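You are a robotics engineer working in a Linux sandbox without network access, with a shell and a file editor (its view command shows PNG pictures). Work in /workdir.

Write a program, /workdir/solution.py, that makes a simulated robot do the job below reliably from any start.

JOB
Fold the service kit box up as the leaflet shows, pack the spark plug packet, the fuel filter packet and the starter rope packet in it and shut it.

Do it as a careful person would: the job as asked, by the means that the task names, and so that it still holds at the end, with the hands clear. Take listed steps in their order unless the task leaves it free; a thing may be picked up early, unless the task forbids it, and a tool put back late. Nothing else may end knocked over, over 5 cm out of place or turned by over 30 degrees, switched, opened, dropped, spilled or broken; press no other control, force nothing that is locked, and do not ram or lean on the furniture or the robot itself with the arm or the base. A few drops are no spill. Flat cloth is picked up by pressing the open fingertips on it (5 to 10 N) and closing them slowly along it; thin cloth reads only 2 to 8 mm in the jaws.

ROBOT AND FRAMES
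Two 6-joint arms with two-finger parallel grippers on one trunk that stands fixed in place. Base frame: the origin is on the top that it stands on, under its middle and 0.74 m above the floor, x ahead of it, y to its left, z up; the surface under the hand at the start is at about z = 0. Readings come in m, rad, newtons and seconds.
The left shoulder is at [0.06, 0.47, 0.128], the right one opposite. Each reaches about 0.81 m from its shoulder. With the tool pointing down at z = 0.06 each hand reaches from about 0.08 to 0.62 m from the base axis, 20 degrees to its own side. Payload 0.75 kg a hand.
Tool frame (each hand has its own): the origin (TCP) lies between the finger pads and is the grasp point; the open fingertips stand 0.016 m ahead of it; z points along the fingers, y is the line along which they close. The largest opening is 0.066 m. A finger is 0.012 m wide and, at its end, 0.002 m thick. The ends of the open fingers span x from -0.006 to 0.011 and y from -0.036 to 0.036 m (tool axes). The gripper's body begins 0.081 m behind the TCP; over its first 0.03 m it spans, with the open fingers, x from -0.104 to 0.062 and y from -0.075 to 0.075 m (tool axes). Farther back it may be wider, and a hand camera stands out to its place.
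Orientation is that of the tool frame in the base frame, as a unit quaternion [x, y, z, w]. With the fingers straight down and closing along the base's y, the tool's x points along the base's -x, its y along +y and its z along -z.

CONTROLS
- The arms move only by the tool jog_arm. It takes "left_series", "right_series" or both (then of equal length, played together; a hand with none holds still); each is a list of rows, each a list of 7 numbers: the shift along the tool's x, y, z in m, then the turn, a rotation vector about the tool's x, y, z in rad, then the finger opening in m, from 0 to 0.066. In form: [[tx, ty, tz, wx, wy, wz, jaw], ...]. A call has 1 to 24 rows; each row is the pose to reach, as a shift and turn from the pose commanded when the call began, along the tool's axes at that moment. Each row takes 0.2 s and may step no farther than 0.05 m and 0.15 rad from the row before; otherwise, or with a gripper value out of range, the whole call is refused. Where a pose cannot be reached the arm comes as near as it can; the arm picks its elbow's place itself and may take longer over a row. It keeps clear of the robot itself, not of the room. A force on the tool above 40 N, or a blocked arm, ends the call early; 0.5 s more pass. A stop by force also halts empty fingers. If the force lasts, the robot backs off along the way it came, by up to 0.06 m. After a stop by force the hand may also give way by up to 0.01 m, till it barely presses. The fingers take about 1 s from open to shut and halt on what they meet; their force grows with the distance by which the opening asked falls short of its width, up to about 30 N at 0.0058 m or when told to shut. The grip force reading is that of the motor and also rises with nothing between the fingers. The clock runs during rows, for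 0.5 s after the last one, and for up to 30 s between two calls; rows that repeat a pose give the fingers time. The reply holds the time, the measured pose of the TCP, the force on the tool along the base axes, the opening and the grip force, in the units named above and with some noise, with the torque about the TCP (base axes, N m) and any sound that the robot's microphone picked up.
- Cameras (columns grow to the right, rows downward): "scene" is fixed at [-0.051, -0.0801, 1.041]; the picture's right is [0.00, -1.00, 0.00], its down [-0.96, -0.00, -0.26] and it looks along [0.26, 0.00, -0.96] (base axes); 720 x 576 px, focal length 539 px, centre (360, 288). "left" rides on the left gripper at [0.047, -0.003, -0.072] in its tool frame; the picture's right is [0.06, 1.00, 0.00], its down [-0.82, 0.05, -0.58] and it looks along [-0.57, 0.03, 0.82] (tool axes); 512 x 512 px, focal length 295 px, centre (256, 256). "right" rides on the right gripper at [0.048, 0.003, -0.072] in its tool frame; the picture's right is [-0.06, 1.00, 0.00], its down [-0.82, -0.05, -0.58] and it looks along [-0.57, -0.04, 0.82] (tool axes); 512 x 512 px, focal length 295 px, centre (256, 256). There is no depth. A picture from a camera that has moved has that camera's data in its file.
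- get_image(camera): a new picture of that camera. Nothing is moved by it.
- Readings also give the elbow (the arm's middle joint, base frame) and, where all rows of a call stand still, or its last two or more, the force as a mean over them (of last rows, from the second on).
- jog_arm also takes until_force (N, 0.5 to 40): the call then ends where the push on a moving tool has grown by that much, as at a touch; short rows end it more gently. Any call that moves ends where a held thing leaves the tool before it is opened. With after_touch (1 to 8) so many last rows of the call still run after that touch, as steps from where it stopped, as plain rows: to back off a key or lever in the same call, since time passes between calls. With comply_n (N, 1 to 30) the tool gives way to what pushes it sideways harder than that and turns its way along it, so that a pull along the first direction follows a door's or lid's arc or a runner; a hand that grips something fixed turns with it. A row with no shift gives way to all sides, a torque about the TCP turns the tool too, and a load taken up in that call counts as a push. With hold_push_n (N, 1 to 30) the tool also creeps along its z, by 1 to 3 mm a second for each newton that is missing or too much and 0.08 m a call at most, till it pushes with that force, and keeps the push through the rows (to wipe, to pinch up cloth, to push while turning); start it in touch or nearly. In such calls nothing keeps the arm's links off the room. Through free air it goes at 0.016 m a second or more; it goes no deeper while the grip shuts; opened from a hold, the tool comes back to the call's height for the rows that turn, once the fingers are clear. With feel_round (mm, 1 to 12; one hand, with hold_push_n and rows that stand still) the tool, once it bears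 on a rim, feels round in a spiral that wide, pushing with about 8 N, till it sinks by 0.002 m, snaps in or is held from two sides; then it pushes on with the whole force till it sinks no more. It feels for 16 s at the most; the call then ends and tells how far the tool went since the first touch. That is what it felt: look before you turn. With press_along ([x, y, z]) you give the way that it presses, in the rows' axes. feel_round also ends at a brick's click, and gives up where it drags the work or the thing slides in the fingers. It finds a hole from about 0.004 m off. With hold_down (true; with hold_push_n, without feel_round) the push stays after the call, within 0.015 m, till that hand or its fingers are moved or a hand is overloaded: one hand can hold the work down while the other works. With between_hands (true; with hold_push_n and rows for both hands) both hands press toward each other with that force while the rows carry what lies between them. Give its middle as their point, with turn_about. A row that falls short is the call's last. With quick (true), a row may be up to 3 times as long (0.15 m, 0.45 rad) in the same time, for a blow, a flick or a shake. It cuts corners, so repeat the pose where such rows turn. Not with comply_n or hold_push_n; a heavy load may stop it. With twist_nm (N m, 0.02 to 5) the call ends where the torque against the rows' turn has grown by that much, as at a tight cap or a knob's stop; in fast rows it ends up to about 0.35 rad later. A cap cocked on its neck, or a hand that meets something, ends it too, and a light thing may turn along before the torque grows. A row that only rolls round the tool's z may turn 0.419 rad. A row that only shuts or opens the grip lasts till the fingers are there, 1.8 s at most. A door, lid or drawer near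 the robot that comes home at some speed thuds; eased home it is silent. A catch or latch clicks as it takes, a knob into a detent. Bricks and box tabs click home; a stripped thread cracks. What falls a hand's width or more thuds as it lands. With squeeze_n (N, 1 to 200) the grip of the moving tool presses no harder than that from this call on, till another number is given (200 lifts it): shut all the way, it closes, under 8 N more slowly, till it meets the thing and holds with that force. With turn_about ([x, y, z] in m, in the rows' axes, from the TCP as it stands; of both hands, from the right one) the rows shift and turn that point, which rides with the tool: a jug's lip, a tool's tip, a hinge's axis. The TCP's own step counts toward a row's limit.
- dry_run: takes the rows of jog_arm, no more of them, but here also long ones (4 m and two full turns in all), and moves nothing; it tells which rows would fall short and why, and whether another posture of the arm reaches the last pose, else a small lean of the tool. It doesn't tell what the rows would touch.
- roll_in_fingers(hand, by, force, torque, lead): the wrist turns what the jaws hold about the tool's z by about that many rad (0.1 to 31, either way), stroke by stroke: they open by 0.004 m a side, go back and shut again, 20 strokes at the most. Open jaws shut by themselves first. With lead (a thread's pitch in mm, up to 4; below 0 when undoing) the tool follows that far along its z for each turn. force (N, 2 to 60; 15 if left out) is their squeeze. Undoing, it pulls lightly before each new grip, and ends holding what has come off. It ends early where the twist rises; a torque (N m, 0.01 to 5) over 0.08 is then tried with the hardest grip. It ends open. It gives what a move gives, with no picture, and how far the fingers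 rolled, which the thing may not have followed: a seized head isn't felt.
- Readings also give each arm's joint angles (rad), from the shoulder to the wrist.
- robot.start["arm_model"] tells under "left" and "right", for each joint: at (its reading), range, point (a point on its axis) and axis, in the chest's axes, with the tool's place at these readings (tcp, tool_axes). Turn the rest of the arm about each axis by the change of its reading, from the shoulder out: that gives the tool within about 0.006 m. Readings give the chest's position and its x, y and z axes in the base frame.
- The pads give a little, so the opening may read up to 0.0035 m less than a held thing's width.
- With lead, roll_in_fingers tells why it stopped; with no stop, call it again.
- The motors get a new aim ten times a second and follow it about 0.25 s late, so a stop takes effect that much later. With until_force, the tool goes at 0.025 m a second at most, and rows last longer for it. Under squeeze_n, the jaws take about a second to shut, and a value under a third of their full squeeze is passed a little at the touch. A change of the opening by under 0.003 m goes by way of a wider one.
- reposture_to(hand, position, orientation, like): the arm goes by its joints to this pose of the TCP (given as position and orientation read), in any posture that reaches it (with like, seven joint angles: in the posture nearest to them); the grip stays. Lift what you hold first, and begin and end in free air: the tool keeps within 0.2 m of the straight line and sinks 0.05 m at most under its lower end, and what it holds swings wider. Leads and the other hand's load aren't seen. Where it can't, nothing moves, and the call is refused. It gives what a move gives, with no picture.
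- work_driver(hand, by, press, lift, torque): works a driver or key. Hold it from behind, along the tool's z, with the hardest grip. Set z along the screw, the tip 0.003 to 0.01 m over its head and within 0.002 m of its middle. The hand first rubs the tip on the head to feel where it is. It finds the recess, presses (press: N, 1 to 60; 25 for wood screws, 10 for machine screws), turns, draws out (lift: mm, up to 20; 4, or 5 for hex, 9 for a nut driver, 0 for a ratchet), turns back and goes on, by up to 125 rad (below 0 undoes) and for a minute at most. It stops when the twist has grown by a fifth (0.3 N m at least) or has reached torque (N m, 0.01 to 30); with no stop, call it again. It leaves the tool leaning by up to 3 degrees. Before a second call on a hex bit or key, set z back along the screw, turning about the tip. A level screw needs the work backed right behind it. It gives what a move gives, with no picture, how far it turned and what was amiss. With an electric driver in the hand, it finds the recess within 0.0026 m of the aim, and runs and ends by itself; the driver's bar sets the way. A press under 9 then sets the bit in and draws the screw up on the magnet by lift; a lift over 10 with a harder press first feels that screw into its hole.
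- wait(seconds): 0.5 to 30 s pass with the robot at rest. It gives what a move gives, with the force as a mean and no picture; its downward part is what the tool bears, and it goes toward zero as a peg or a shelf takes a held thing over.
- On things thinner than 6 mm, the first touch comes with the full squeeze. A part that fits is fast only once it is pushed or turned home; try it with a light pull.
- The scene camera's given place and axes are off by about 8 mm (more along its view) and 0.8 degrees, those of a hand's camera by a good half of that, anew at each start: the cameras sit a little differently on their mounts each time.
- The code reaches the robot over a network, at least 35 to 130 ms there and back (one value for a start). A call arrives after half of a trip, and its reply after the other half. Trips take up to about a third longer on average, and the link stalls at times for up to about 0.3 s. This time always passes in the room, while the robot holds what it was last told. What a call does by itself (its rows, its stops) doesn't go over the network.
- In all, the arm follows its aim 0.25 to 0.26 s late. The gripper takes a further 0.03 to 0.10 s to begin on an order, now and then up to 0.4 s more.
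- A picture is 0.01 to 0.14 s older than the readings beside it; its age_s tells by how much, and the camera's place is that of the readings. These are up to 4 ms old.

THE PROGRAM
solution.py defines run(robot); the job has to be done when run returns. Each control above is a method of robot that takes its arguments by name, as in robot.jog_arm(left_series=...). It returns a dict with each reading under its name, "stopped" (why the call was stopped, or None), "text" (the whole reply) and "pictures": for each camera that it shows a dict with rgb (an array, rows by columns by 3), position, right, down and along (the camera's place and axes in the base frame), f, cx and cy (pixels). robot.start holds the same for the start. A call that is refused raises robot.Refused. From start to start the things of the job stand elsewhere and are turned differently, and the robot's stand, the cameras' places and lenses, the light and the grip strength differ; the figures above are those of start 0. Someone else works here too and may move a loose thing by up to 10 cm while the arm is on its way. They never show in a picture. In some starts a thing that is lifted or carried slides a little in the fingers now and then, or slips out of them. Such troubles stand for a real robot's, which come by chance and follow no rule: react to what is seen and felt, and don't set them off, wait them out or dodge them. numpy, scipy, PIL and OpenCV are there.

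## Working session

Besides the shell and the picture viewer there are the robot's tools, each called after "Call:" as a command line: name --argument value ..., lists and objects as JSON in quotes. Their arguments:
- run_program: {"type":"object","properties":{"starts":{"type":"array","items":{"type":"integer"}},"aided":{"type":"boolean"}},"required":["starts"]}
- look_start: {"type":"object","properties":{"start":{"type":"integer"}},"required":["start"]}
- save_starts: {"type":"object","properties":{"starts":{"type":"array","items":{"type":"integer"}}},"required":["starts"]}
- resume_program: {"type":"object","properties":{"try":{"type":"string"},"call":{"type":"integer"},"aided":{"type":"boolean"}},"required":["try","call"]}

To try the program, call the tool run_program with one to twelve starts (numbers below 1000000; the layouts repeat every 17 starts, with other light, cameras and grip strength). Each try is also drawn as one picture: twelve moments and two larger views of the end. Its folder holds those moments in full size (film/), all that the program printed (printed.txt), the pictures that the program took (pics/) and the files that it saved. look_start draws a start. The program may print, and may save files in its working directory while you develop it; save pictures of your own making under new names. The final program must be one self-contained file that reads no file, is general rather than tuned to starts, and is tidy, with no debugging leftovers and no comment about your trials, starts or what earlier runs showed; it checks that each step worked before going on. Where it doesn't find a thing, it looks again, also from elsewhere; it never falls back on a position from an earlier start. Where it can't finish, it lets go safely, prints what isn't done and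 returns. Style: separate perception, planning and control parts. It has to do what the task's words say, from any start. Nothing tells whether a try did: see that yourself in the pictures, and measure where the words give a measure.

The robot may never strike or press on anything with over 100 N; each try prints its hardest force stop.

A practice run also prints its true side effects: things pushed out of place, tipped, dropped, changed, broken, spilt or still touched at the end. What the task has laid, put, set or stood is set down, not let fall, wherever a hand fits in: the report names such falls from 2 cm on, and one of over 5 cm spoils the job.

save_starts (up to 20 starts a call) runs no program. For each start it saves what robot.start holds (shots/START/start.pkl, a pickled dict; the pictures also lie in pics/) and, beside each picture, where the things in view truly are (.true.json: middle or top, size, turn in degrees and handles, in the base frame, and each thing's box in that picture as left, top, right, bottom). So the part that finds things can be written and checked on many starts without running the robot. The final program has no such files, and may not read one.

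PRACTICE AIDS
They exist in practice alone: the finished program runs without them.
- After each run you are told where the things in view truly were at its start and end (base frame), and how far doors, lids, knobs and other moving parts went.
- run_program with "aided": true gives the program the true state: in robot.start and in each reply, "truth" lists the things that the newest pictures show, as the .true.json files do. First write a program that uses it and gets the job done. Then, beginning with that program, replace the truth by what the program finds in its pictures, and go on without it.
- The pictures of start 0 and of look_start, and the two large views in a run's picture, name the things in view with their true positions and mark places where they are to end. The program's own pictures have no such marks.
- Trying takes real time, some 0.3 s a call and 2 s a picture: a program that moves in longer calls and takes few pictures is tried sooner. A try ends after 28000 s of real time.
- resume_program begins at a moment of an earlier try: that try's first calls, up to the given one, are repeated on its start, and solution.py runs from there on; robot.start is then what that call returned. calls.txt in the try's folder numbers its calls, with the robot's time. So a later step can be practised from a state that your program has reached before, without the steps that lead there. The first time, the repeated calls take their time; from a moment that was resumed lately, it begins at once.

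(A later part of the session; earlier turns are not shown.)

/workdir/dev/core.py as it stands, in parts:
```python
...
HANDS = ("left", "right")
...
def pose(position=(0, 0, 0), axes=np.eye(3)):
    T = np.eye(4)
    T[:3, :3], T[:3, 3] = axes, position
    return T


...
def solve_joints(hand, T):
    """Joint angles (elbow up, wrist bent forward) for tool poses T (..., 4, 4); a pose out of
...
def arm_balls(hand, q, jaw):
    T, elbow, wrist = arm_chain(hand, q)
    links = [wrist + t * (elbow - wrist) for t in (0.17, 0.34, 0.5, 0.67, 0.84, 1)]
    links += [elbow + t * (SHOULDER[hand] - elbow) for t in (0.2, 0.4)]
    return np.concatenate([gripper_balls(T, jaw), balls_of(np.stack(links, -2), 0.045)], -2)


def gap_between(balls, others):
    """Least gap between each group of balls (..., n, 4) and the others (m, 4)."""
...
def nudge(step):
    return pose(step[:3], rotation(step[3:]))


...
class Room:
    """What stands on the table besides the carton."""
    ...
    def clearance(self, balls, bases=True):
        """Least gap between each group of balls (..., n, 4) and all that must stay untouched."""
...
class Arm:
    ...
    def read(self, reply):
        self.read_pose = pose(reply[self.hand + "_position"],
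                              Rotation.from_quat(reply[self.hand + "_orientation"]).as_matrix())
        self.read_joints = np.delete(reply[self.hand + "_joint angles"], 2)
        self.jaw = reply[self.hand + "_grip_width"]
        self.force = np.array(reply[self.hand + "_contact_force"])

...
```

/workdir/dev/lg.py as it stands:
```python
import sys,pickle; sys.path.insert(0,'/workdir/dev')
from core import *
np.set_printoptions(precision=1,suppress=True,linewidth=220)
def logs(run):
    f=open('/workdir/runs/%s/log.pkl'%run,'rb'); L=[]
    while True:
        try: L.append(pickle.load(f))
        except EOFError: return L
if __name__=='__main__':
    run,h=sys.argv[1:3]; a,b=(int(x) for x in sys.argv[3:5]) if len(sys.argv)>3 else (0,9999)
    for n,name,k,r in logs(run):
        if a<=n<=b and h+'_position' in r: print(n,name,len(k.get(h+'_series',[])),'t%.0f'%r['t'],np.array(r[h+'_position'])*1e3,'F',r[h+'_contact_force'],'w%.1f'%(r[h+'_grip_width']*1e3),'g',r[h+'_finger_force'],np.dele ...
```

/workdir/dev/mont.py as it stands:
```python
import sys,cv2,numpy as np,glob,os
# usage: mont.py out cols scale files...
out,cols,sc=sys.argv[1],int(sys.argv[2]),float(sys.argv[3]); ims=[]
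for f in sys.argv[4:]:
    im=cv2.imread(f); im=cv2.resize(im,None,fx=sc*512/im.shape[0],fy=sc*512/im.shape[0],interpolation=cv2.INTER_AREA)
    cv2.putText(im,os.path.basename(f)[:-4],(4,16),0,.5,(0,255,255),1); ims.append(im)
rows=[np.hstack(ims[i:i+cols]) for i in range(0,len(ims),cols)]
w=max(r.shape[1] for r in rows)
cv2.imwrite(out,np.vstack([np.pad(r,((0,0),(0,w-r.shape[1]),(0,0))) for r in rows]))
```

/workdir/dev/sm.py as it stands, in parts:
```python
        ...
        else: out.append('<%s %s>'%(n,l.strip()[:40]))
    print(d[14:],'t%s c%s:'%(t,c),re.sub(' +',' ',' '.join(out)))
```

```bash
cd /workdir
python3 - <<'E'
import re
s=open('dev/sm.py').read()
s=s.replace("""    print(d[14:],'t%s c%s:'%(t,c),re.sub(' +',' ',' '.join(out)))""","""    o=[];cnt={}
    for x in out:
        key=re.sub(r'[\\d.]+','',x)
        if x.startswith('{'):
            cnt[key]=cnt.get(key,0)+1
            if cnt[key]>3: x='{.}'
        if o and o[-1]==x and x in('{.}','d','s'): continue
        o.append(x)
    txt=re.sub(' +',' ',' '.join(o)); cap=int(sys.argv[2]) if len(sys.argv)>2 else 1800
    print(d[14:],'t%s c%s:'%(t,c),txt if len(txt)<cap else txt[:cap-200]+' ...... '+txt[-200:])""")
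open('dev/sm.py','w').write(s)
E
python3 dev/sm.py 077 1500
```

```text
077_start0 t1303 c106: <6 look failed scene> Cst s Cfu s Csp lift@90r:RS11 {!row 10 (right hand): 40 N.} fold@100r/6:RS84 lift@128r:LS14 fold@147l:LS85 pinc@166r:LBE82 pinc@180r:RFE83 SLIDE@191 d pinc@223r:RBE84 pinc@245r:LFE83 <266 look failed left> lift@268l:IW5 fold@278l:FW48,WT56(50),IW1(8) roll@295l:FW49,WT83(55),IW16(48),RS88(85) roll@320l:FW89,WT86(77),IW93(102) {[344] heard click, click} {!row 8 (left hand): 40 N.} latc@342l/4:FW89,WT86,IW93 SLIDE@357 d lift@372r:LW13 fold@384r:LW90 pinc@402r:LBE88 lift@424r:RW14 fold@434r:RW92 SLIDE@443 d pinc@467r:BW34 pinc@483r:flap50 Cstin Cfuin s Cspin shut@544r:BW87,lid93,flap87 {The box is folded, packed and shut.}
077_start1 t1241 c118: <6 look failed scene> Cst Cfu s Csp lift@85r:LS13 {!row 10 (right hand): 40 N.} fold@96r:LS81 {!row 3 (right hand): 40 N.} fold@117r:LS87 {!row 10 (left hand): 40 N.} lift@139l:RS0 {!row 10 (left hand): 40 N.} lift@162l:RS0 SLIDE@173 d lift@198r:RS22 fold@216l:RS85 pinc@234r:RBE85 pinc@254l:RFE85 pinc@273r:LBE81 pinc@292r:LFE85 lift@312l:IW0 lift@322l:IW4 lift@332l:WT1(4),IW19 fold@342l:FW48,WT-0(6),IW54(48) roll@364l:FW50,WT41(28),IW58(70) roll@377l:FW52,WT31,IW70 roll@399l:FW53,WT29(32),IW74,RS89(86) SLIDE@411 d roll@438l/4:FW51,WT84(32),IW17(72),RBE81(84) roll@463l:FW51,WT53(33),IW52(72) roll@475l:FW52,WT26(33),IW78(72) SLIDE@485 d roll@533r:FW51,WT48(33),IW58(72) {Giving up, as inner wall has been tried too often.} {Not done: folding the box up, packing the starter rope packet, packing the fuel filter packet, packing the spa}
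077_start10 t1521 c155: <6 look failed scene> Cst s Cfu Csp SLIDE@70 d lift@95r:RS5 {!row 9 (right hand): 40 N.} fold@114r:RS83 lift@136r:LS19 fold@153l:LS85 pinc@172r:LBE84 pinc@191r:RFE84 pinc@211r:LFE82 pinc@223r:RBE83 {!row 9 (left hand): 40 N.} lift@244l:IW4 {!row 9 (left hand): 40 N.} lift@264l:IW3 {!row 9 (left hand): 40 N.} lift@285l:IW0 {.} lift@305l:IW3 SLIDE@317 d <335 look failed right> {.} lift@343l:IW0 {.} lift@365l:IW3 {.} lift@387l:IW5(1) {.} lift@408l:IW0 SLIDE@420 d lift@445l:WT-1(5),IW13(3) fold@456l:WT-1(4),IW8(1) fold@467l:WT1(6),IW9(4) fold@477l:FW50,WT29(37),IW15(6) {!row 11 (right hand): 40 N.} roll@495l:FW51,WT40(51),IW71(60) {.} roll@519l:FW48,WT45(52),IW67(61) {.} roll@541l:FW44(48),WT73(52),IW45(61) SLIDE@552 d {.} roll@572l:FW44,WT70(52),IW41(60) {!row 10 (right hand): 40 N.} roll@593l:FW36(40),WT67(52),IW48(61) SLIDE@608 d {.} roll@647r/4:FW50,WT46(52),IW67(61) {.} roll@670r:FW50,WT56(52),IW57(61) {Giving up, as inner wall has been tried too often.} {Not done: folding the box up, packing the starter rope packet, packing the fuel filter packet, packing the spa}
077_start2 t1339 c133: <6 look failed scene> Cst Cfu Csp SLIDE@67 d lift@105l:LS7 {!row 9 (left hand): 40 N.} fold@115l:LS82 fold@137l:LS89 lift@156l:RS13 fold@176r:RS83 pinc@195l:LBE83 pinc@209l:RBE82 pinc@231l:LFE88(84) pinc@250l:RFE83 {!row 10 (right hand): 40 N.} lift@270r:IW4(1) {!row 9 (right hand): 40 N.} lift@290r:IW0 {!row 9 (right hand): 40 N.} lift@310r:IW0 {.} lift@330r:IW0 {.} lift@350r:IW4(1) SLIDE@363 d lift@388r:IW17 fold@398r:FW47,WT40(28),IW12(22) <410 look failed left> roll@417r:FW48(52),WT56(31),IW48(68) roll@429r:FW51,WT40(32),IW63(71) roll@451r:FW52,WT31,IW73 roll@472r:FW51,WT39(33),IW66(72) SLIDE@484 d roll@502r:FW49(52),WT54(33),IW53(73) roll@523r:FW50,WT28(20),IW74(64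) roll@552r:FW49(52),WT53(30),IW53(73) SLIDE@564 d {Giving up, as inner wall has been tried too often.} {Not done: folding the box up, packing the starter rope packet, packing the fuel filter packet, packing the spa}
077_start3 t3013 c414: <6 look failed scene> Cst Cfu Csp <75 look failed left> lift@82r:LS15 fold@92r:LS85 lift@113r:RS12 {!row 10 (right hand): 40 N.} fold@123r:RS84 pinc@147r:LBE85 pinc@161r:RFE84 pinc@181r:LFE83 SLIDE@192 d pinc@217r:RBE85 <237 look failed left> lift@239l:IW-3(-1) lift@249l:IW0 <260 look failed left> lift@262l:IW14 fold@272l:FW51,WT14(25),IW38(29) roll@292l:FW52,WT28,IW67 roll@304l:FW56(52),WT1(31),IW97(70) roll@316l:FW53,WT29(32),IW74 SLIDE@326 d roll@341l:FW45(52),WT67(33),IW48(72),RS88(85) <359 look failed right> {!row 1 (left hand): 41 N.} roll@366l:FW42,WT53(33),IW53(72) {!the right hand did not come down on the card.} SLIDE@387 d {!the right hand did not come down on the card.} {!the right hand did not come down on the card.} SLIDE@412 d <444 look failed right> <445 look failed scene> d <452 look failed right> <453 look failed scene> d <460 look failed right> <461 look failed scene> d <468 look failed right> <469 look failed scene> d <476 look failed right> <477 look failed scene> d <484 look failed right> <485 look failed scene> d <492 look failed right> <493 look failed scene> d <500 look failed right> <501 look failed scene> d <508 look failed right> <509 look failed scene> d <516 look failed right> <517 look failed scene> d <524 look failed right> <525 look failed scene> d ...... W26(30),WT65(29),IW33(66),LS90(86) {Giving up, as inner wall has been tried too often.} {Not done: folding the box up, packing the starter rope packet, packing the fuel filter packet, packing the spa}
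077_start4 t1570 c136: <6 look failed scene> s Cst Cfu Csp lift@78r:RS15 fold@88r:RS85 {!row 8 (left hand): 40 N.} lift@107r/4:LS0 lift@133r:LS10 SLIDE@143 d {!row 9 (left hand): 40 N.} fold@165l/4:LS82 fold@189l:LS89 pinc@207l:LBE83 pinc@227l:LFE83 pinc@246r:RFE82 pinc@267l:RBE82 <281 look failed left> {!row 10 (right hand): 40 N.} lift@288r:IW0 {!row 9 (right hand): 40 N.} lift@310r:IW0 <325 look failed left> {!row 10 (right hand): 40 N.} lift@332r:IW0 {.} lift@354r:IW0 {.} lift@376r:IW0 SLIDE@389 d lift@413r:IW7(4) fold@431r:FW48,WT31(50),IW27(7) <444 look failed left> roll@451r:FW90,WT86(80),IW93(99) {[475] heard click, click} latc@473r:FW91,WT86(94),IW93(85) lift@491l:RW32 fold@502l:IW92(85),RW90 <514 look failed left> pinc@521r:WT88(94),IW91(85),LBE90 pinc@540r:RBE89 lift@559l:LW11 fold@569l:LW92 SLIDE@577 d pinc@594l:WT92(94),IW88(85),BW35 pinc@611l:flap49 Cstin Cfuin Cspin shut@664l:BW87,lid91(96),flap90(84) {The box is folded, packed and shut.}
077_start7 t1025 c105: <6 look failed scene> Cst Cfu Csp lift@75r:LS13 fold@85r/5:LS92(89) SLIDE@101 d <112 look failed right> d <122 look failed left> lift@129r:LBE-51(-37),RS14 fold@140r:LBE-51(-37),RS85 pinc@157r:LBE83 pinc@169r:RBE83 SLIDE@180 d pinc@203r:LFE83 pinc@223l:RFE83 lift@243l:IW0 lift@253l:IW0 lift@263l:IW0 {[281] left hand out of reach, approached as far as the arm can row 2 (row 2: the arm would meet the robot's bo} {!the arm left hand out of reach, approached as far as the arm can.} lift@293r:WT0(5),IW9(4) fold@313l:FW54(49),WT14(50),IW39(6) roll@330l:FW89,WT86(80),IW93(99) {[344] heard click, click} {!row 7 (left hand): 40 N.} latc@345l/5:FW90,WT86,IW93 pinc@370r:LBE88 {!row 6 (left hand): 40 N.} {[408] left hand out of reach, approached as far as the arm can row 9 (row 9: the arm would meet the robot's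 bo} lift@390r/5:RW0 {!the arm left hand out of reach, approached as far as the arm can.} {[409] REFUSED reposture_to it found no way there; nothing moved} {[410] left hand out of reach, approached as far as the arm can row 1 (row 1: the arm would meet the robot's bo} lift@390r:RW0 {!the arm left hand out of reach, approached as far as the arm can.} {[411] REFUSED reposture_to it found no way there; nothing moved} {.} lift@390r:RW0 {.} {[413] REFUSED reposture_to it found no way there; ...... } {Giving up, as the arm left hand out of reach, approached as far as the arm can.} {.} {Not done: folding the box up, packing the starter rope packet, packing the fuel filter packet, packing the spa}
077_start8 t1025 c105: {Giving up, as the left camera does not show the carton.} {Not done: folding the box up, packing the starter rope packet, packing the fuel filter packet, packing the spa}
```

```bash
cd /workdir && python3 dev/an.py 077_start10 477 504; echo; python3 dev/an.py 077_start4 431 462; echo;  python3 dev/an.py 077_start1 332 376
```

```text
478 l7 [  33. -104.   37.][  22. -160.    5.] F[11.  9.  3.] box[13.  2.  1.]    
479 l24 [ 28. -24.  92.][ 22. -50.  76.] F[10.  8. -0.] | r24 [ 1. 23.  6.] F[  0. -10. -21.] box[13.  2.  1.]  IW10 WT16 RFE96 FW91 LS82 LFE97  
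480 l10 [29. -9. 69.][ 24. -35.  55.] F[ -3.   6. -23.] | r10 [ 1. 23.  6.] F[ -3.   3. -24.] box[13.  2.  1.]  IW21 WT66 RFE110 RS85 LS85 LFE110  
481 l21 [  33. -110.  129.][  22. -166.   96.] F[ 0. -1.  6.] | r21 [ 1. 23.  6.] F[ -2.   0. -21.] box[13.  2.  1.]  IW6 FW49 WT37 LFE84 RFE84  
482 l14 [ 32. -81. 170.][-33. -92. 170.] F[-16.  -1.   6.] box[13.  2.  1.]    
484 l24 [ 70. -76. 190.][ 85. -29. 145.] F[11. -5.  0.] box[13.  2.  1.]    
485 l6 [ 59. -51. 141.][ 92. -24.  91.] F[ 1. -1. -4.] box[13.  2.  1.]    
487 r7 [ 1. 46. 39.] F[-6. 20.  4.] box[13.  2.  1.]    
488 l16 [ 364. -204.  189.][ 322. -153.  189.] F[4. 3. 2.] box[13.  2.  1.]    
489 r22 [-29.   8.  63.][-11.  39.  35.] F[  7. -21.   0.] box[13.  2.  1.]    
491 r4 [-23.  23.  20.] F[ 2. -8. -3.] box[13.  2.  1.]    
492 r5 [-21.  25.   4.] F[-1.  7. -7.] box[13.  2.  1.]    
493 r3 [-21.  25.   3.] F[ -2.  12. -17.] box[12.  3.  1.]    
494 l15 [   5. -169.   84.][  16. -113.  117.] F[-12.  -5.   1.] box[12.  3.  1.]    
496 l5 [   7. -139.   53.][  15. -100.   76.] F[ 2.  2. -4.] box[13.  3.  1.]    
497 l24 [  9. -65.  32.][ 16. -27.  56.] F[ 1.  5. -8.] | r24 [-20.  26.   3.] F[ -2.   6. -19.] box[14.  3.  1.]  WT68 IW15 FW91 RFE98 LFE98  
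498 l10 [ 17. -61.  11.][ 16. -38.  11.] F[  2.   4. -14.] | r10 [-20.  27.   3.] F[ -0.   4. -17.] box[13.  4.  1.]  IW62 WT96 RFE90 LFE90 LS90 RS90  
499 l2 [ 17. -61.  11.][ 16. -43.  11.] F[  7.   7. -13.] box[13.  4.  1.]  IW91 WT76  
500 l11 [ 14. -60.  12.][ 14. -52.  11.] F[-3.  0.  2.] | r11 [-22.  27.   5.] F[ 2. -7. -2.] box[11.  5.  0.]  IW111 WT69 RS88 in row 11 (right hand): the forc 
501 l2 [ 11. -66.  16.][ 11. -44.  16.] F[ 1. -1.  1.] box[ 9. -1. -1.]  IW92 FW88  
502 l4 [ 21. -66.  51.][ 21. -44.  51.] F[6. 2. 6.] box[12. -2.  1.] tilt6 WT62 IW74 FW86 BW6 LS88  
503 l5 [ 18. -63. 101.][ 18. -41. 101.] F[ 0. -0.  6.] box[12. -1.  1.]  BW-0 IW60 LS86 WT51 RFE84 FW51 LFE84 RS84  
504 r6 [-8. 46. 48.] F[-6. 23.  2.] box[12. -1.  1.]    

432 r7 [  19. -104.   37.][  19. -160.    2.] F[ 8.  8. -1.] box[-2.  4.  0.]    
433 l24 [-2. 23.  7.] F[ -6.   4. -22.] | r24 [ 21. -27.  89.][ 20. -52.  73.] F[10. 13. -3.] box[-2.  5.  0.]  IW12 WT12 FW91 RFE93 LS85 RS83 LFE94  
434 l11 [-2. 23.  7.] F[ -5.   9. -20.] | r11 [ 18. -11.  56.][ 18. -35.  41.] F[ -3.  -2. -14.] box[-2.  5.  0.]  IW20 WT98 FW88 RFE90 RS90 LFE90 LS90  
435 l21 [-2. 23.  7.] F[ -2.   4. -21.] | r21 [  20. -108.  133.][  20. -164.   98.] F[0. 0. 8.] box[-2.  5.  0.]  IW7 RS86 WT50 FW47 LFE86 RFE84  
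436 r14 [-32. -76. 169.][  25. -110.  168.] F[7. 9. 5.] box[-2.  5.  0.]    
438 r17 [ 27. -67. 169.][ -31. -100.  169.] F[4. 5. 2.] box[-1.  5.  0.]    
440 l6 [ 0. 49. 38.] F[-8. 14.  6.] box[-1.  5.  0.]    
441 r16 [ -33. -339.  191.][ -34. -405.  191.] F[-9. -1. -5.] box[-1.  5.  0.]    
442 l24 [-4. 49. 88.][-48.  44.  92.] F[  7. -15.   2.] box[-1.  5.  0.]    
443 l14 [-20.   2.  54.][-20.  44.  38.] F[  7. -17.   1.] box[-1.  5.  0.]    
446 l1 [-21.   2.  51.][-21.  43.  34.] F[-7. 18. -0.] box[-1.  3.  0.]    
447 l4 [-19.  23.  19.] F[-0.  4. -5.] box[-1.  3.  0.]    
448 l5 [-20.  25.   4.] F[ 1. -0. -8.] box[-1.  3.  0.]    
449 l3 [-20.  25.   3.] F[ -5.  12. -18.] box[-1.  4.  0.]    
450 r9 [  15. -106.  116.][   4. -162.   83.] F[9. 5. 1.] box[-2.  4.  0.]    
452 r5 [ 12. -95.  76.][   4. -134.   53.] F[-2. -0. -5.] box[-2.  4.  0.]    
453 l24 [-20.  26.   3.] F[ -4.   6. -20.] | r24 [ 12. -27.  39.][  7. -62.  26.] F[10. 13. -9.] box[-2.  5.  0.]  WT96 IW17 FW91 RFE94 LFE92 RS90  
454 l6 [-20.  25.   3.] F[ 0.  1. -2.] | r6 [ 11. -35.  17.][ 11. -62.  16.] F[ -9. -12.  -1.] box[-2.  5.  0.]  IW55 RFE92 in row 6 (right hand): the held  
455 l1 [-20.  26.   3.] F[ -3.   4. -12.] | r1 [ 12. -35.  16.][ 12. -62.  16.] F[10.  8. -2.] box[-1.  5.  1.]  LFE90  
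456 r2 [ 12. -39.  17.][ 12. -61.  16.] F[12. 14.  0.] box[-1.  6.  1.]  IW62 RFE90  
457 l11 [-19.  28.   5.] F[ -6.  16. -27.] | r11 [ 13. -49.  25.][ 13. -58.  25.] F[ 3. -1. 19.] box[-1.  8.  1.] tilt3 IW109 WT70 BW3  
458 l13 [-19.  29.   3.] F[ -4.   8. -17.] | r13 [ 12. -37.  85.][ 12. -67.  84.] F[1. 1. 8.] box[-1.  8.  1.]  WT79 BW0 IW100  
459  box[-1.  8.  1.]    
460 r4 [ 38. -26. 146.][ 37. -92. 146.] F[12.  9.  5.] box[-1.  8.  1.]    
462 r14 [ 33. -55. 153.][-33. -54. 153.] F[-10. -12.  -2.] box[1. 9. 1.]    

333 l4 [  22. -168.    6.][  22. -106.   11.] F[-0.  1. -4.] box[-3.  3. -0.]    
334 l10 [  23. -158.    0.][ 22. -94.   6.] F[-11.  18.  -8.] | r10 [ 2. 20.  5.] F[  2. -17. -24.] box[-3.  3. -0.]    
335 l13 [  22. -132.   32.][ 23. -70.  40.] F[-3.  7.  4.] | r13 [ 2. 20.  5.] F[  1. -13. -23.] box[-3.  3. -0.]  IW43 WT16 FW4  
336 l7 [  19. -161.   62.][  19. -100.   69.] F[-3. -0.  8.] | r7 [ 2. 20.  5.] F[ -3.   2. -22.] box[-3.  3. -0.]  IW18 WT4 FW0  
337 l3 [  16. -192.  106.][   5. -131.  128.] F[19. -2. -1.] box[-3.  3. -0.]    
339 l20 [  46. -123.  126.][ 100. -128.   87.] F[12. -7.  1.] box[-3.  2. -0.]    
341 l24 [ -22. -169.   56.][ -22. -123.  103.] F[-21.  -2.  -0.] box[-3.  3. -0.]    
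343 l7 [ -20. -154.   10.][ -20. -108.   57.] F[ 3.  2. -4.] box[-3.  2.  0.]    
344 l24 [-21. -39.  81.][-21. -18. 102.] F[-8.  4. -5.] | r24 [ 2. 20.  5.] F[ -1.   1. -20.] box[-3.  3.  0.]  IW38 WT14 FW85 LFE89 LS85 RFE89  
345 l8 [-19. -28.  46.][-19.  -8.  67.] F[ 13.  -2. -15.] | r8 [ 2. 20.  6.] F[ -1.   6. -20.] box[-3.  3.  0.]  IW95 WT18 FW91 LFE91 RFE91  
346 l21 [ -21. -162.   95.][ -22. -116.  142.] F[-1. -1.  7.] | r21 [ 2. 20.  5.] F[ -1.   6. -19.] box[-3.  3.  0.]  IW48 FW47 LFE83 WT6 RFE86  
347 l8 [  32. -134.  161.][ 54. -72. 161.] F[17. -6. -4.] box[-3.  3.  0.]    
349 l24 [ 29. -27. 150.][ 77. -71. 144.] F[-13.  12.   4.] box[-3.  3. -0.]    
350 l2 [ 33. -17. 149.][ 75. -68. 148.] F[-9.  9.  2.] box[-3.  3. -0.]    
352 r6 [-10.  31.  47.] F[-2. 10.  5.] box[-3.  4. -0.]    
353 l24 [ 166. -402.  208.][ 204. -350.  193.] F[13.  1. -4.] box[-3.  4. -0.]    
354 l18 [ 380. -440.  192.][ 337. -390.  192.] F[ 8.  5. -4.] box[-3.  4. -0.]    
355 r24 [-8. 52. 84.][-44.  78.  75.] F[-2.  9.  2.] box[-3.  4. -0.]    
356 r24 [-33.  83.  68.][-49.  44.  84.] F[-2.  9. -1.] box[-3.  4. -0.]    
357 r24 [-57.  48.  92.][-13.  43.  80.] F[-1.  2. -4.] box[-3.  4. -0.]    
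358 r13 [-33.   8.  57.][-16.  39.  29.] F[-0. -0. -5.] box[-3.  4. -0.]    
360 r4 [-20.  25.  18.] F[-1.  2. -5.] box[-2.  3.  0.]    
361 r5 [-22.  26.   4.] F[ 2. -1. -9.] box[-2.  3.  0.]    
362 r3 [-22.  26.   4.] F[ -2.   1. -22.] box[-2.  3.  0.]    
363 l14 [   9. -165.   83.][  19. -109.  116.] F[-14.   3.   1.] box[-2.  3.  0.]    
365 l5 [  10. -135.   54.][ 17. -97.  77.] F[ 4.  0. -5.] box[-2.  2.  0.]    
366 l24 [  9. -63.  25.][ 17. -22.  49.] F[-13.  11.  -4.] | r24 [-22.  25.   4.] F[ -2.  -1. -23.] box[-2.  2.  0.]  WT13 IW90 FW91 RFE91 LFE91  
367 l8 [ 12. -63.  23.][ 12. -37.  23.] F[-11.  11. -12.] | r8 [-22.  25.   4.] F[ -2.   0. -23.] box[-2.  2.  0.]  IW118 WT32  
368 l2 [ 12. -62.  22.][ 12. -49.  22.] F[-11.  12. -16.] box[-2.  2.  0.]  IW125 WT44 LS87  
369 l11 [ 12. -62.  22.][ 12. -55.  21.] F[-14.   0.  21.] | r11 [-23.  25.   4.] F[ -3.   9. -31.] box[-3.  2. -1.]  IW122 WT58 RS88  
370 l13 [ 16. -65.  76.][ 16. -35.  76.] F[-0.  1.  8.] | r13 [-24.  25.   4.] F[  2.  -3. -23.] box[-4.  2. -1.]  IW70 WT28 FW52 RFE86 LFE86 RS86  
371 l10 [ 71. -80. 133.][ 13. -59. 155.] F[15. -7. -2.] box[-4.  2. -1.]    
373 l24 [ 71. -80. 145.][110. -58.  97.] F[ 10. -10.   1.] box[-4.  2. -1.]    
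374 l2 [ 74. -66. 148.][116. -58.  97.] F[10. -9.  1.] box[-4.  2. -1.]    
376 l18 [   0. -135.   74.][ 12. -79. 107.] F[-15.   3.   1.] box[-4.  2. -1.]    
```

```bash
cd /workdir && cat dev/lg.py | head -30; grep -n "281\]\|408\]\|410\]" runs/077_start7/say.txt | cut -c1-400; python3 - <<'E'
import sys; sys.path.insert(0,'dev')
from an import *
np.set_printoptions(precision=2)
for n,name,k,r in logs('077_start7'):
    if n in (279,280,281,282,283,390,391,392,393,394,395,396,397,398,399,400,401,402,403,404,405,406,407,408,410) and 'left_position' in r:
        qs={h:np.delete(r[h+'_joint angles'],2) for h in HANDS}
        B={h:arm_balls(h,qs[h],r[h+'_grip_width']) for h in HANDS}
        print(n,name,[(h[0],len(k.get(h+'_series',[]))) for h in HANDS],'L',np.array(r['left_position']),qs['left'],'R',np.array(r['right_position']),'gap %.0f'%(gap_between(B['left'],B['right'])*1e3),'room %.0f'%(Room().clearance(B['left'])*1e3),(r['stopped'] or '')[:60],[ (key,r[key]) for key in r if 'reach' in key])
E
```

```text
import sys,pickle; sys.path.insert(0,'/workdir/dev')
from core import *
np.set_printoptions(precision=1,suppress=True,linewidth=220)
def logs(run):
    f=open('/workdir/runs/%s/log.pkl'%run,'rb'); L=[]
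    while True:
        try: L.append(pickle.load(f))
        except EOFError: return L
if __name__=='__main__':
    run,h=sys.argv[1:3]; a,b=(int(x) for x in sys.argv[3:5]) if len(sys.argv)>3 else (0,9999)
    for n,name,k,r in logs(run):
        if a<=n<=b and h+'_position' in r: print(n,name,len(k.get(h+'_series',[])),'t%.0f'%r['t'],np.array(r[h+'_position'])*1e3,'F',r[h+'_contact_force'],'w%.1f'%(r[h+'_grip_width']*1e3),'g',r[h+'_finger_force'],np.delete(r[h+'_joint angles'],2).round(2).tolist(),r['stopped'] or '')
25:   [281] left hand out of reach, approached as far as the arm can row 2 (row 2: the arm would meet the robot's body; short by 0.004 m and 0.0 rad)
35:   [408] left hand out of reach, approached as far as the arm can row 9 (row 9: the arm would meet the robot's body; short by 0.049 m and 0.07 rad)
39:   [410] left hand out of reach, approached as far as the arm can row 1 (row 1: the arm would meet the robot's body; short by 0.046 m and 0.07 rad)
280 jog_arm [('l', 4), ('r', 0)] L [ 0.11 -0.13  0.04] [ 1.52  0.73  1.14 -0.14  0.91 -2.5 ] R [ 0.25 -0.48  0.21] gap 300 room 4  []
281 jog_arm [('l', 5), ('r', 0)] L [ 0.11 -0.13  0.04] [ 1.52  0.73  1.14 -0.14  0.9  -2.5 ] R [ 0.25 -0.48  0.21] gap 301 room 3  [('left hand out of reach, approached as far as the arm can', "row 2 (row 2: the arm would meet the robot's body; short by 0.004 m and 0.0 rad)")]
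282 jog_arm [('l', 2), ('r', 0)] L [ 0.11 -0.13  0.03] [ 1.52  0.73  1.15 -0.14  0.9  -2.5 ] R [ 0.25 -0.48  0.21] gap 302 room 3  []
283 jog_arm [('l', 4), ('r', 0)] L [ 0.11 -0.12  0.06] [ 1.53  0.67  1.17 -0.14  0.94 -2.5 ] R [ 0.25 -0.48  0.21] gap 302 room -6  []
391 jog_arm [('l', 0), ('r', 4)] L [ 0.04 -0.21  0.03] [1.48 0.98 0.81 0.59 0.84 0.72] R [-0.06 -0.1   0.02] gap 31 room 31  []
392 jog_arm [('l', 10), ('r', 10)] L [ 0.04 -0.21  0.03] [1.48 0.98 0.81 0.59 0.86 0.71] R [-0.06 -0.11  0.02] gap 23 room 32  []
393 jog_arm [('l', 17), ('r', 17)] L [ 0.04 -0.21  0.03] [1.48 0.98 0.81 0.6  0.86 0.71] R [-0.06 -0.12  0.03] gap 27 room 33 stopped in row 6 (left hand): the force on the tool passed i []
394 jog_arm [('l', 0), ('r', 1)] L [ 0.04 -0.21  0.03] [1.48 0.98 0.81 0.6  0.86 0.71] R [-0.06 -0.12  0.03] gap 26 room 33  []
395 jog_arm [('l', 0), ('r', 4)] L [ 0.04 -0.21  0.03] [1.48 0.98 0.81 0.6  0.86 0.71] R [-0.06 -0.11  0.06] gap 31 room 33  []
396 jog_arm [('l', 0), ('r', 5)] L [ 0.04 -0.21  0.03] [1.48 0.98 0.81 0.6  0.86 0.71] R [-0.06 -0.11  0.11] gap 41 room 33  []
397 jog_arm [('l', 6), ('r', 0)] L [ 0.05 -0.19  0.07] [1.45 0.84 0.95 0.62 0.86 0.67] R [-0.06 -0.11  0.11] gap 48 room 38  []
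398 reposture_to [('l', 0), ('r', 0)] L [ 0.05 -0.19  0.07] [1.45 0.84 0.96 0.61 0.87 0.68] R [-0.06 -0.11  0.11] gap 49 room 38  []
399 reposture_to [('l', 0), ('r', 0)] L [ 0.05 -0.19  0.07] [1.45 0.84 0.95 0.61 0.87 0.68] R [-0.06 -0.11  0.11] gap 49 room 38  []
400 jog_arm [('l', 0), ('r', 24)] L [ 0.05 -0.19  0.07] [1.45 0.84 0.95 0.61 0.87 0.68] R [ 0.23 -0.34  0.33] gap 201 room 38  []
401 jog_arm [('l', 0), ('r', 15)] L [ 0.05 -0.19  0.07] [1.45 0.84 0.95 0.62 0.87 0.68] R [ 0.25 -0.48  0.21] gap 245 room 38  []
402 jog_arm [('l', 24), ('r', 0)] L [0.24 0.46 0.26] [-0.02 -0.61  2.01  0.08  1.7   0.05] R [ 0.25 -0.48  0.2 ] gap 783 room 81  []
403 jog_arm [('l', 2), ('r', 0)] L [0.26 0.46 0.21] [-0.02 -0.56  2.16  0.08  1.52  0.04] R [ 0.25 -0.48  0.2 ] gap 783 room 85  []
404 jog_arm [('l', 0), ('r', 21)] L [0.26 0.46 0.2 ] [-0.02 -0.56  2.16  0.08  1.51  0.04] R [ 0.01 -0.15  0.11] gap 540 room 83  []
406 jog_arm [('l', 24), ('r', 0)] L [0.21 0.35 0.45] [ 1.3  -0.58  1.45 -0.67  1.94  0.72] R [ 0.01 -0.15  0.11] gap 485 room 83  []
407 jog_arm [('l', 24), ('r', 0)] L [0.   0.2  0.56] [ 2.52 -0.31  1.15 -1.23  1.76  1.49] R [ 0.01 -0.15  0.11] gap 421 room 95  []
408 jog_arm [('l', 12), ('r', 0)] L [-0.12  0.01  0.29] [ 2.24  0.22  1.3  -0.81  1.36  1.56] R [ 0.01 -0.15  0.11] gap 170 room 56  [('left hand out of reach, approached as far as the arm can', "row 9 (row 9: the arm would meet the robot's body; short by 0.049 m and 0.07 rad)")]
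410 jog_arm [('l', 4), ('r', 0)] L [-0.12  0.01  0.29] [ 2.24  0.22  1.3  -0.81  1.36  1.56] R [ 0.01 -0.15  0.11] gap 170 room 56  [('left hand out of reach, approached as far as the arm can', "row 1 (row 1: the arm would meet the robot's body; short by 0.046 m and 0.07 rad)")]
```

```bash
cd /workdir && cat runs/077_start8/say.txt | cut -c1-200; ls runs/077_start8 | head -60; sed -n 1,137p src/25_things.py
```

```text
Giving up, as the left camera does not show the carton.
Not done: folding the box up, packing the starter rope packet, packing the fuel filter packet, packing the spark plug packet, shutting the box.
c005_scene.jpg
c006_scene.jpg
c008_left.jpg
c009_scene.jpg
c011_left.jpg
c012_scene.jpg
c015_left.jpg
c016_scene.jpg
c020_left.jpg
c021_scene.jpg
c023_left.jpg
c024_scene.jpg
c027_left.jpg
c028_scene.jpg
c031_left.jpg
c032_scene.jpg
c034_left.jpg
c035_scene.jpg
calls.txt
film
film.png
log.pkl
pics
printed.txt
say.txt
solution.py
w005.pkl
w006.pkl
w008.pkl
w009.pkl
w011.pkl
w012.pkl
w015.pkl
w016.pkl
w020.pkl
w021.pkl
w023.pkl
w024.pkl
w027.pkl
w028.pkl
w031.pkl
w032.pkl
w034.pkl
w035.pkl
# ======================================================================================
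# Perception: where things are on the table
# ======================================================================================

ROUGH = 0.04      # the doubt about the place of a thing that was only glimpsed


def place_scores(places, view, eye, mask, probes, signs):
    """For each place (x, y, yaw) of a thing, how well the mask holds its probes of sign 1 and shuns those of sign -1."""
    parts = np.array_split(table_pose(*places.T), 1 + len(places) * len(probes) // 200000)
    return np.concatenate([view.votes(mask, view.project(eye, probes @ np.swapaxes(T[:, :3, :3], 1, 2) + T[:, None, :3, 3])) @ signs
                           for T in parts])


def likely_places(score, low, high, count):
    """The few best places between low and high that differ clearly, each found on a grid and then narrowed down."""
    spacing, draw, found = np.array([0.02, 0.02, 9 * DEG]), np.random.default_rng(0), []
    grid = np.stack(np.meshgrid(*map(np.arange, low, high, spacing)), -1).reshape(-1, 3)
    scores = score(grid)
    for _ in range(count):
        best = grid[scores.argmax()]
        scores[(np.hypot(*(grid - best)[:, :2].T) < 0.05) & (np.abs(wrap(grid[:, 2] - best[2])) < 25 * DEG)] = -np.inf
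        for spread in (0.7, 0.4, 0.2):
            tries = best + spread * spacing * draw.standard_normal((200, 3))
            best = tries[np.argsort(-score(tries))[:8]].mean(0)
        found.append(best)
    return found


def seek_carton(estimator, view, low, high):
    """The best fit of the carton, folded as believed, anywhere between the places low and high."""
    eye, fits = estimator.eye(view), []
    probes, signs = (column[::3] for column in Shape(estimator.angles).probes(inverse(estimator.carton) @ eye))
    for place in likely_places(lambda places: place_scores(places, view, eye, view.card, probes, signs), low, high, 4):
        trial = copy.deepcopy(estimator)
        trial.place_carton(place, 0.012, 4 * DEG)
        fits.append(trial.fit_carton(view))
    return max(fits, key=lambda fit: fit.matched * fit.share)


def find_leaflet(estimator, views):
    """The leaflet's place, or None: a bright board that leans away from the robot."""
    width, depth, height = LEAFLET
    slope, probes, signs = np.hypot(LEAFLET_LEAN, height), [], []
    for beyond in (-0.04, -0.015, -0.005, 0.005, 0.015, 0.04):
        corners = np.array([(-1, -1), (1, -1), (1, 1), (-1, 1)]) * (np.array([width, slope]) / 2 + beyond)
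        u, v = along_segments(zip(corners, np.roll(corners, -1, 0)), 0.03)[0].T
        probes.append(np.column_stack([u, LEAFLET_LEAN * (v / slope + 0.5) - depth / 2, np.maximum(height * (v / slope + 0.5), 0)]))
        signs.append(np.full(len(u), -np.sign(beyond)))
    probes, signs, masks = np.vstack(probes), np.concatenate(signs), []
    for view in views:
        light = view.rgb.min(2)
        masks.append(~opened(light < max(0.7 * np.percentile(light, 99), 125), 3))

    def score(places):
        return sum(place_scores(places, view, estimator.eye(view), mask, probes, signs) for view, mask in zip(views, masks))

    place = max(likely_places(score, (0.3, -0.6, -126 * DEG), (0.7, 0.4, -50 * DEG), 2), key=lambda place: score(place[None]))
    return place if score(place[None])[0] > 40 else None


def colour_masks(view):
    r, g, b = view.logarithms(0.7)
    return {"spark plug": (r - g > 0.6) & (g - b < 0.3), "starter rope": (g - r > 0.16) & (g - b > 0.05),
            "fuel filter": (b - r > 0.3) & (b - g > 0.15), "yellow": (g - b > 0.85) & (r - g < 0.45)}


def blobs(mask, joined=0):
    """The pixels of each patch of the mask; patches so few pixels apart count as one."""
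    count, labels = cv2.connectedComponents(np.uint8(grown(mask, joined)))
    pixels = np.argwhere(mask)
    owners = labels[tuple(pixels.T)]
    return [pixels[owners == k][:, ::-1] for k in np.flatnonzero(np.bincount(owners, minlength=count) >= 12)]


def on_table(point):
    return -0.07 < point[0] < 0.8 and -0.58 < point[1] < 0.8


def fit_cuboid(view, eye, pixels, size):
    """The place at which a cuboid on the table has the outline of these pixels, and by how much (m) that misses."""
    bearings = np.arange(16) * np.pi / 8
    directions = np.array([np.cos(bearings), np.sin(bearings)])
    outline, middle = (pixels @ directions).max(0) + 0.5, view.on_plane(eye, pixels.mean(0), size[2] / 2)
    corners, scale = cuboid_corners(size), np.linalg.norm(middle - eye[:3, 3]) / view.f

    def misses(place):
        return ((view.project(eye, transform(table_pose(*place), corners)) @ directions).max(0) - outline) * scale

    fit = min((least_squares(misses, [*middle[:2], yaw], x_scale=[0.01, 0.01, 0.3], max_nfev=15) for yaw in np.arange(4) * np.pi / 4),
              key=lambda fit: fit.cost)
    return fit.x, np.sqrt(np.mean(fit.fun ** 2)) - 0.6 * scale


def with_white_band(view, colour, seed, reach):
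    """The pixels of the patch of this colour, and of white, that hangs together with the seed pixels."""
    low = np.maximum(seed.min(0) - reach, 0)
    window = tuple(slice(a, b + reach + 1) for a, b in zip(low[::-1], seed.max(0)[::-1]))
    r, _, b = view.logarithms(0.7)[(slice(None), *window)]
    ground = ~colour[window] & ~view.robot[window]
    white = ground.any() and (r - b < np.percentile((r - b)[ground], 70) - 0.15) & (b > np.percentile(b[ground], 30) + 0.2)
    mask = colour[window] | white
    labels = cv2.connectedComponents(np.uint8(grown(mask, 1)))[1]
    return np.argwhere(mask & (labels == labels[tuple((seed[0] - low)[::-1])]))[:, ::-1] + low


def find_packets(view, eye):
    """The packets in the picture; one that does not show its whole outline gets only a rough place."""
    found, masks = {}, colour_masks(view)
    for name, (length, width, height) in PACKETS.items():
        patches = [(pixels, view.on_plane(eye, pixels, height)) for pixels in blobs(masks[name])]
        patches = [(pixels, points.mean(0)) for pixels, points in patches if on_table(points.mean(0))]
        for seed, middle in sorted(patches, key=lambda patch: len(patch[0]))[-3:]:
            distance = np.linalg.norm(middle - eye[:3, 3])
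            coloured = np.vstack([pixels for pixels, point in patches if np.linalg.norm(point - middle) < 0.042])
            if not 0.03 < max(cv2.minAreaRect(np.float32(coloured))[1]) * distance / view.f < 0.13:
                continue
            guesses = [Packet(np.r_[middle[:2], 0], PACKETS[name], ROUGH)]
            for pixels in (coloured, with_white_band(view, masks[name], seed, int(0.035 * view.f / distance))):
                for size, odd in (((length, width, height), 0), ((length, height, width), 0.001)):
                    place, miss = fit_cuboid(view, eye, pixels, size)
                    if miss + odd < 0.002 and view.shows(pixels, 1).all():
                        guesses.append(Packet(place, size, max(miss, 0) + odd + 0.012 * distance ** 2 / (eye[2, 3] + 0.02)))
            found[name] = min(guesses + [found.get(name, guesses[0])], key=lambda packet: packet.doubt)
    return found


def find_trinkets(view, eye):
    """Where small bright things stand on the table."""
    masks, places = colour_masks(view), []
    for pixels in blobs(masks["spark plug"] | masks["yellow"], 2):
        points = view.on_plane(eye, pixels, 0.008)
        if on_table(points.mean(0)) and 0.002 < np.linalg.norm(points.std(0)) < 0.012 and view.shows(pixels, 1).all():
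            places.append(points.mean(0)[:2])
    return places
```

```bash
cd /workdir && python3 - <<'E'
import sys; sys.path.insert(0,'dev')
from an import *
np.set_printoptions(precision=3)
L={n:(name,k,r) for n,name,k,r in logs('077_start7')}
def P(r,h): return pose(r[h+'_position'],Rotation.from_quat(r[h+'_orientation']).as_matrix())
for n in (408,281):
    T0=P(L[n-1][2],'left')
    for i,row in enumerate(L[n][1]['left_series']):
        T=T0@nudge(np.array(row[:6])); q=solve_joints('left',T); B=arm_balls('left',q,row[6]); g=np.hypot(B[:,0]+.005,B[:,1])-.033-B[:,3]
        print(n,i+1,T[:3,3],'%.0f'%(g.min()*1e3),g.argmin(),B[g.argmin()],'other %.0f'%(1e3*gap_between(B,arm_balls('right',np.delete(L[n][2]['right_joint angles'],2),.066))))
print(P(L[408][2],'left')[:3,3], L[410][1]['left_series'][0], P(L[410][2],'left')[:3,3])
print(L[408][2].keys())
E
python3 dev/mont.py v/m.png 3 0.7 runs/077_start8/c006_scene.jpg runs/077_start8/c008_left.jpg runs/077_start8/c011_left.jpg runs/077_start8/c015_left.jpg runs/077_start8/c020_left.jpg runs/077_start8/c023_left.jpg; cat dev/dv.py
```

```text
408 1 [-0.026  0.175  0.536] 113 1 [-0.045  0.146  0.547  0.005] other 389
408 2 [-0.049  0.148  0.511] 97 1 [-0.07   0.119  0.52   0.005] other 355
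408 3 [-0.07   0.122  0.481] 88 1 [-0.091  0.093  0.488  0.005] other 320
408 4 [-0.086  0.096  0.448] 85 1 [-0.109  0.068  0.453  0.005] other 286
408 5 [-0.1    0.073  0.412] 73 0 [-0.073  0.088  0.393  0.005] other 252
408 6 [-0.11   0.051  0.373] 64 0 [-0.082  0.067  0.355  0.005] other 219
408 7 [-0.116  0.031  0.332] 58 0 [-0.089  0.048  0.315  0.005] other 191
408 8 [-0.119  0.014  0.289] 55 0 [-0.092  0.032  0.273  0.005] other 168
408 9 [-0.119 -0.     0.245] 46 18 [-0.113  0.025  0.378  0.031] other 154
408 10 [-0.117 -0.011  0.2  ] 38 18 [-0.107  0.005  0.334  0.031] other 149
408 11 [-0.112 -0.019  0.154] 30 18 [-0.098 -0.011  0.289  0.031] other 116
408 12 [-0.105 -0.023  0.109] 21 18 [-0.087 -0.024  0.243  0.031] other 92
281 1 [ 0.115 -0.131  0.034] 4 18 [ 0.054 -0.033  0.105  0.031] other 302
281 2 [ 0.115 -0.131  0.031] 4 18 [ 0.054 -0.032  0.101  0.031] other 303
281 3 [ 0.115 -0.131  0.027] 4 18 [ 0.054 -0.032  0.098  0.031] other 304
281 4 [ 0.115 -0.131  0.024] 4 18 [ 0.054 -0.032  0.094  0.031] other 306
281 5 [ 0.113 -0.125  0.013] 1 18 [ 0.053 -0.029  0.087  0.031] other 313
[-0.122  0.013  0.292] [0.02527377627419297, -0.00141944893890536, 0.03886027122978836, -0.03439635510635315, 0.06053734855317806, 0.0011995931373014299, 0.066] [-0.122  0.013  0.292]
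dict_keys(['stopped', 't', 'left_position', 'left_orientation', 'left_contact_force', 'left_ft_torque', 'left_grip_width', 'left_finger_force', 'left_joint angles', 'left_elbow', 'left hand out of reach, approached as far as the arm can', 'right_position', 'right_orientation', 'right_contact_force', 'right_ft_torque', 'right_grip_width', 'right_finger_force', 'right_joint angles', 'right_elbow', "left joints allow a turn about the tool's z of", 'chest position', 'chest axes', 'stops so far', 'truth'])
# dv.py run:n ... : overlay with the TRUE folds (pose refined)
from ts2 import *
ims=[]
for a in sys.argv[1:]:
    r,n=a.split(':'); view,E,d=loadw(glob.glob('/workdir/runs/%s*/w%03d.pkl'%(r,int(n)))[0])
    E.expect_folds({k:t['now']*DEG for k,t in d['truth'].items() if k in PANELS and 'now' in t},.002); f=E.fit_carton(view); E.accept(f)
    ims.append(draw(view,E.carton_eye(view,E.state),E.angles,a+' %.0f %.2f'%f[2:4],1.0))
sheet(ims)
```

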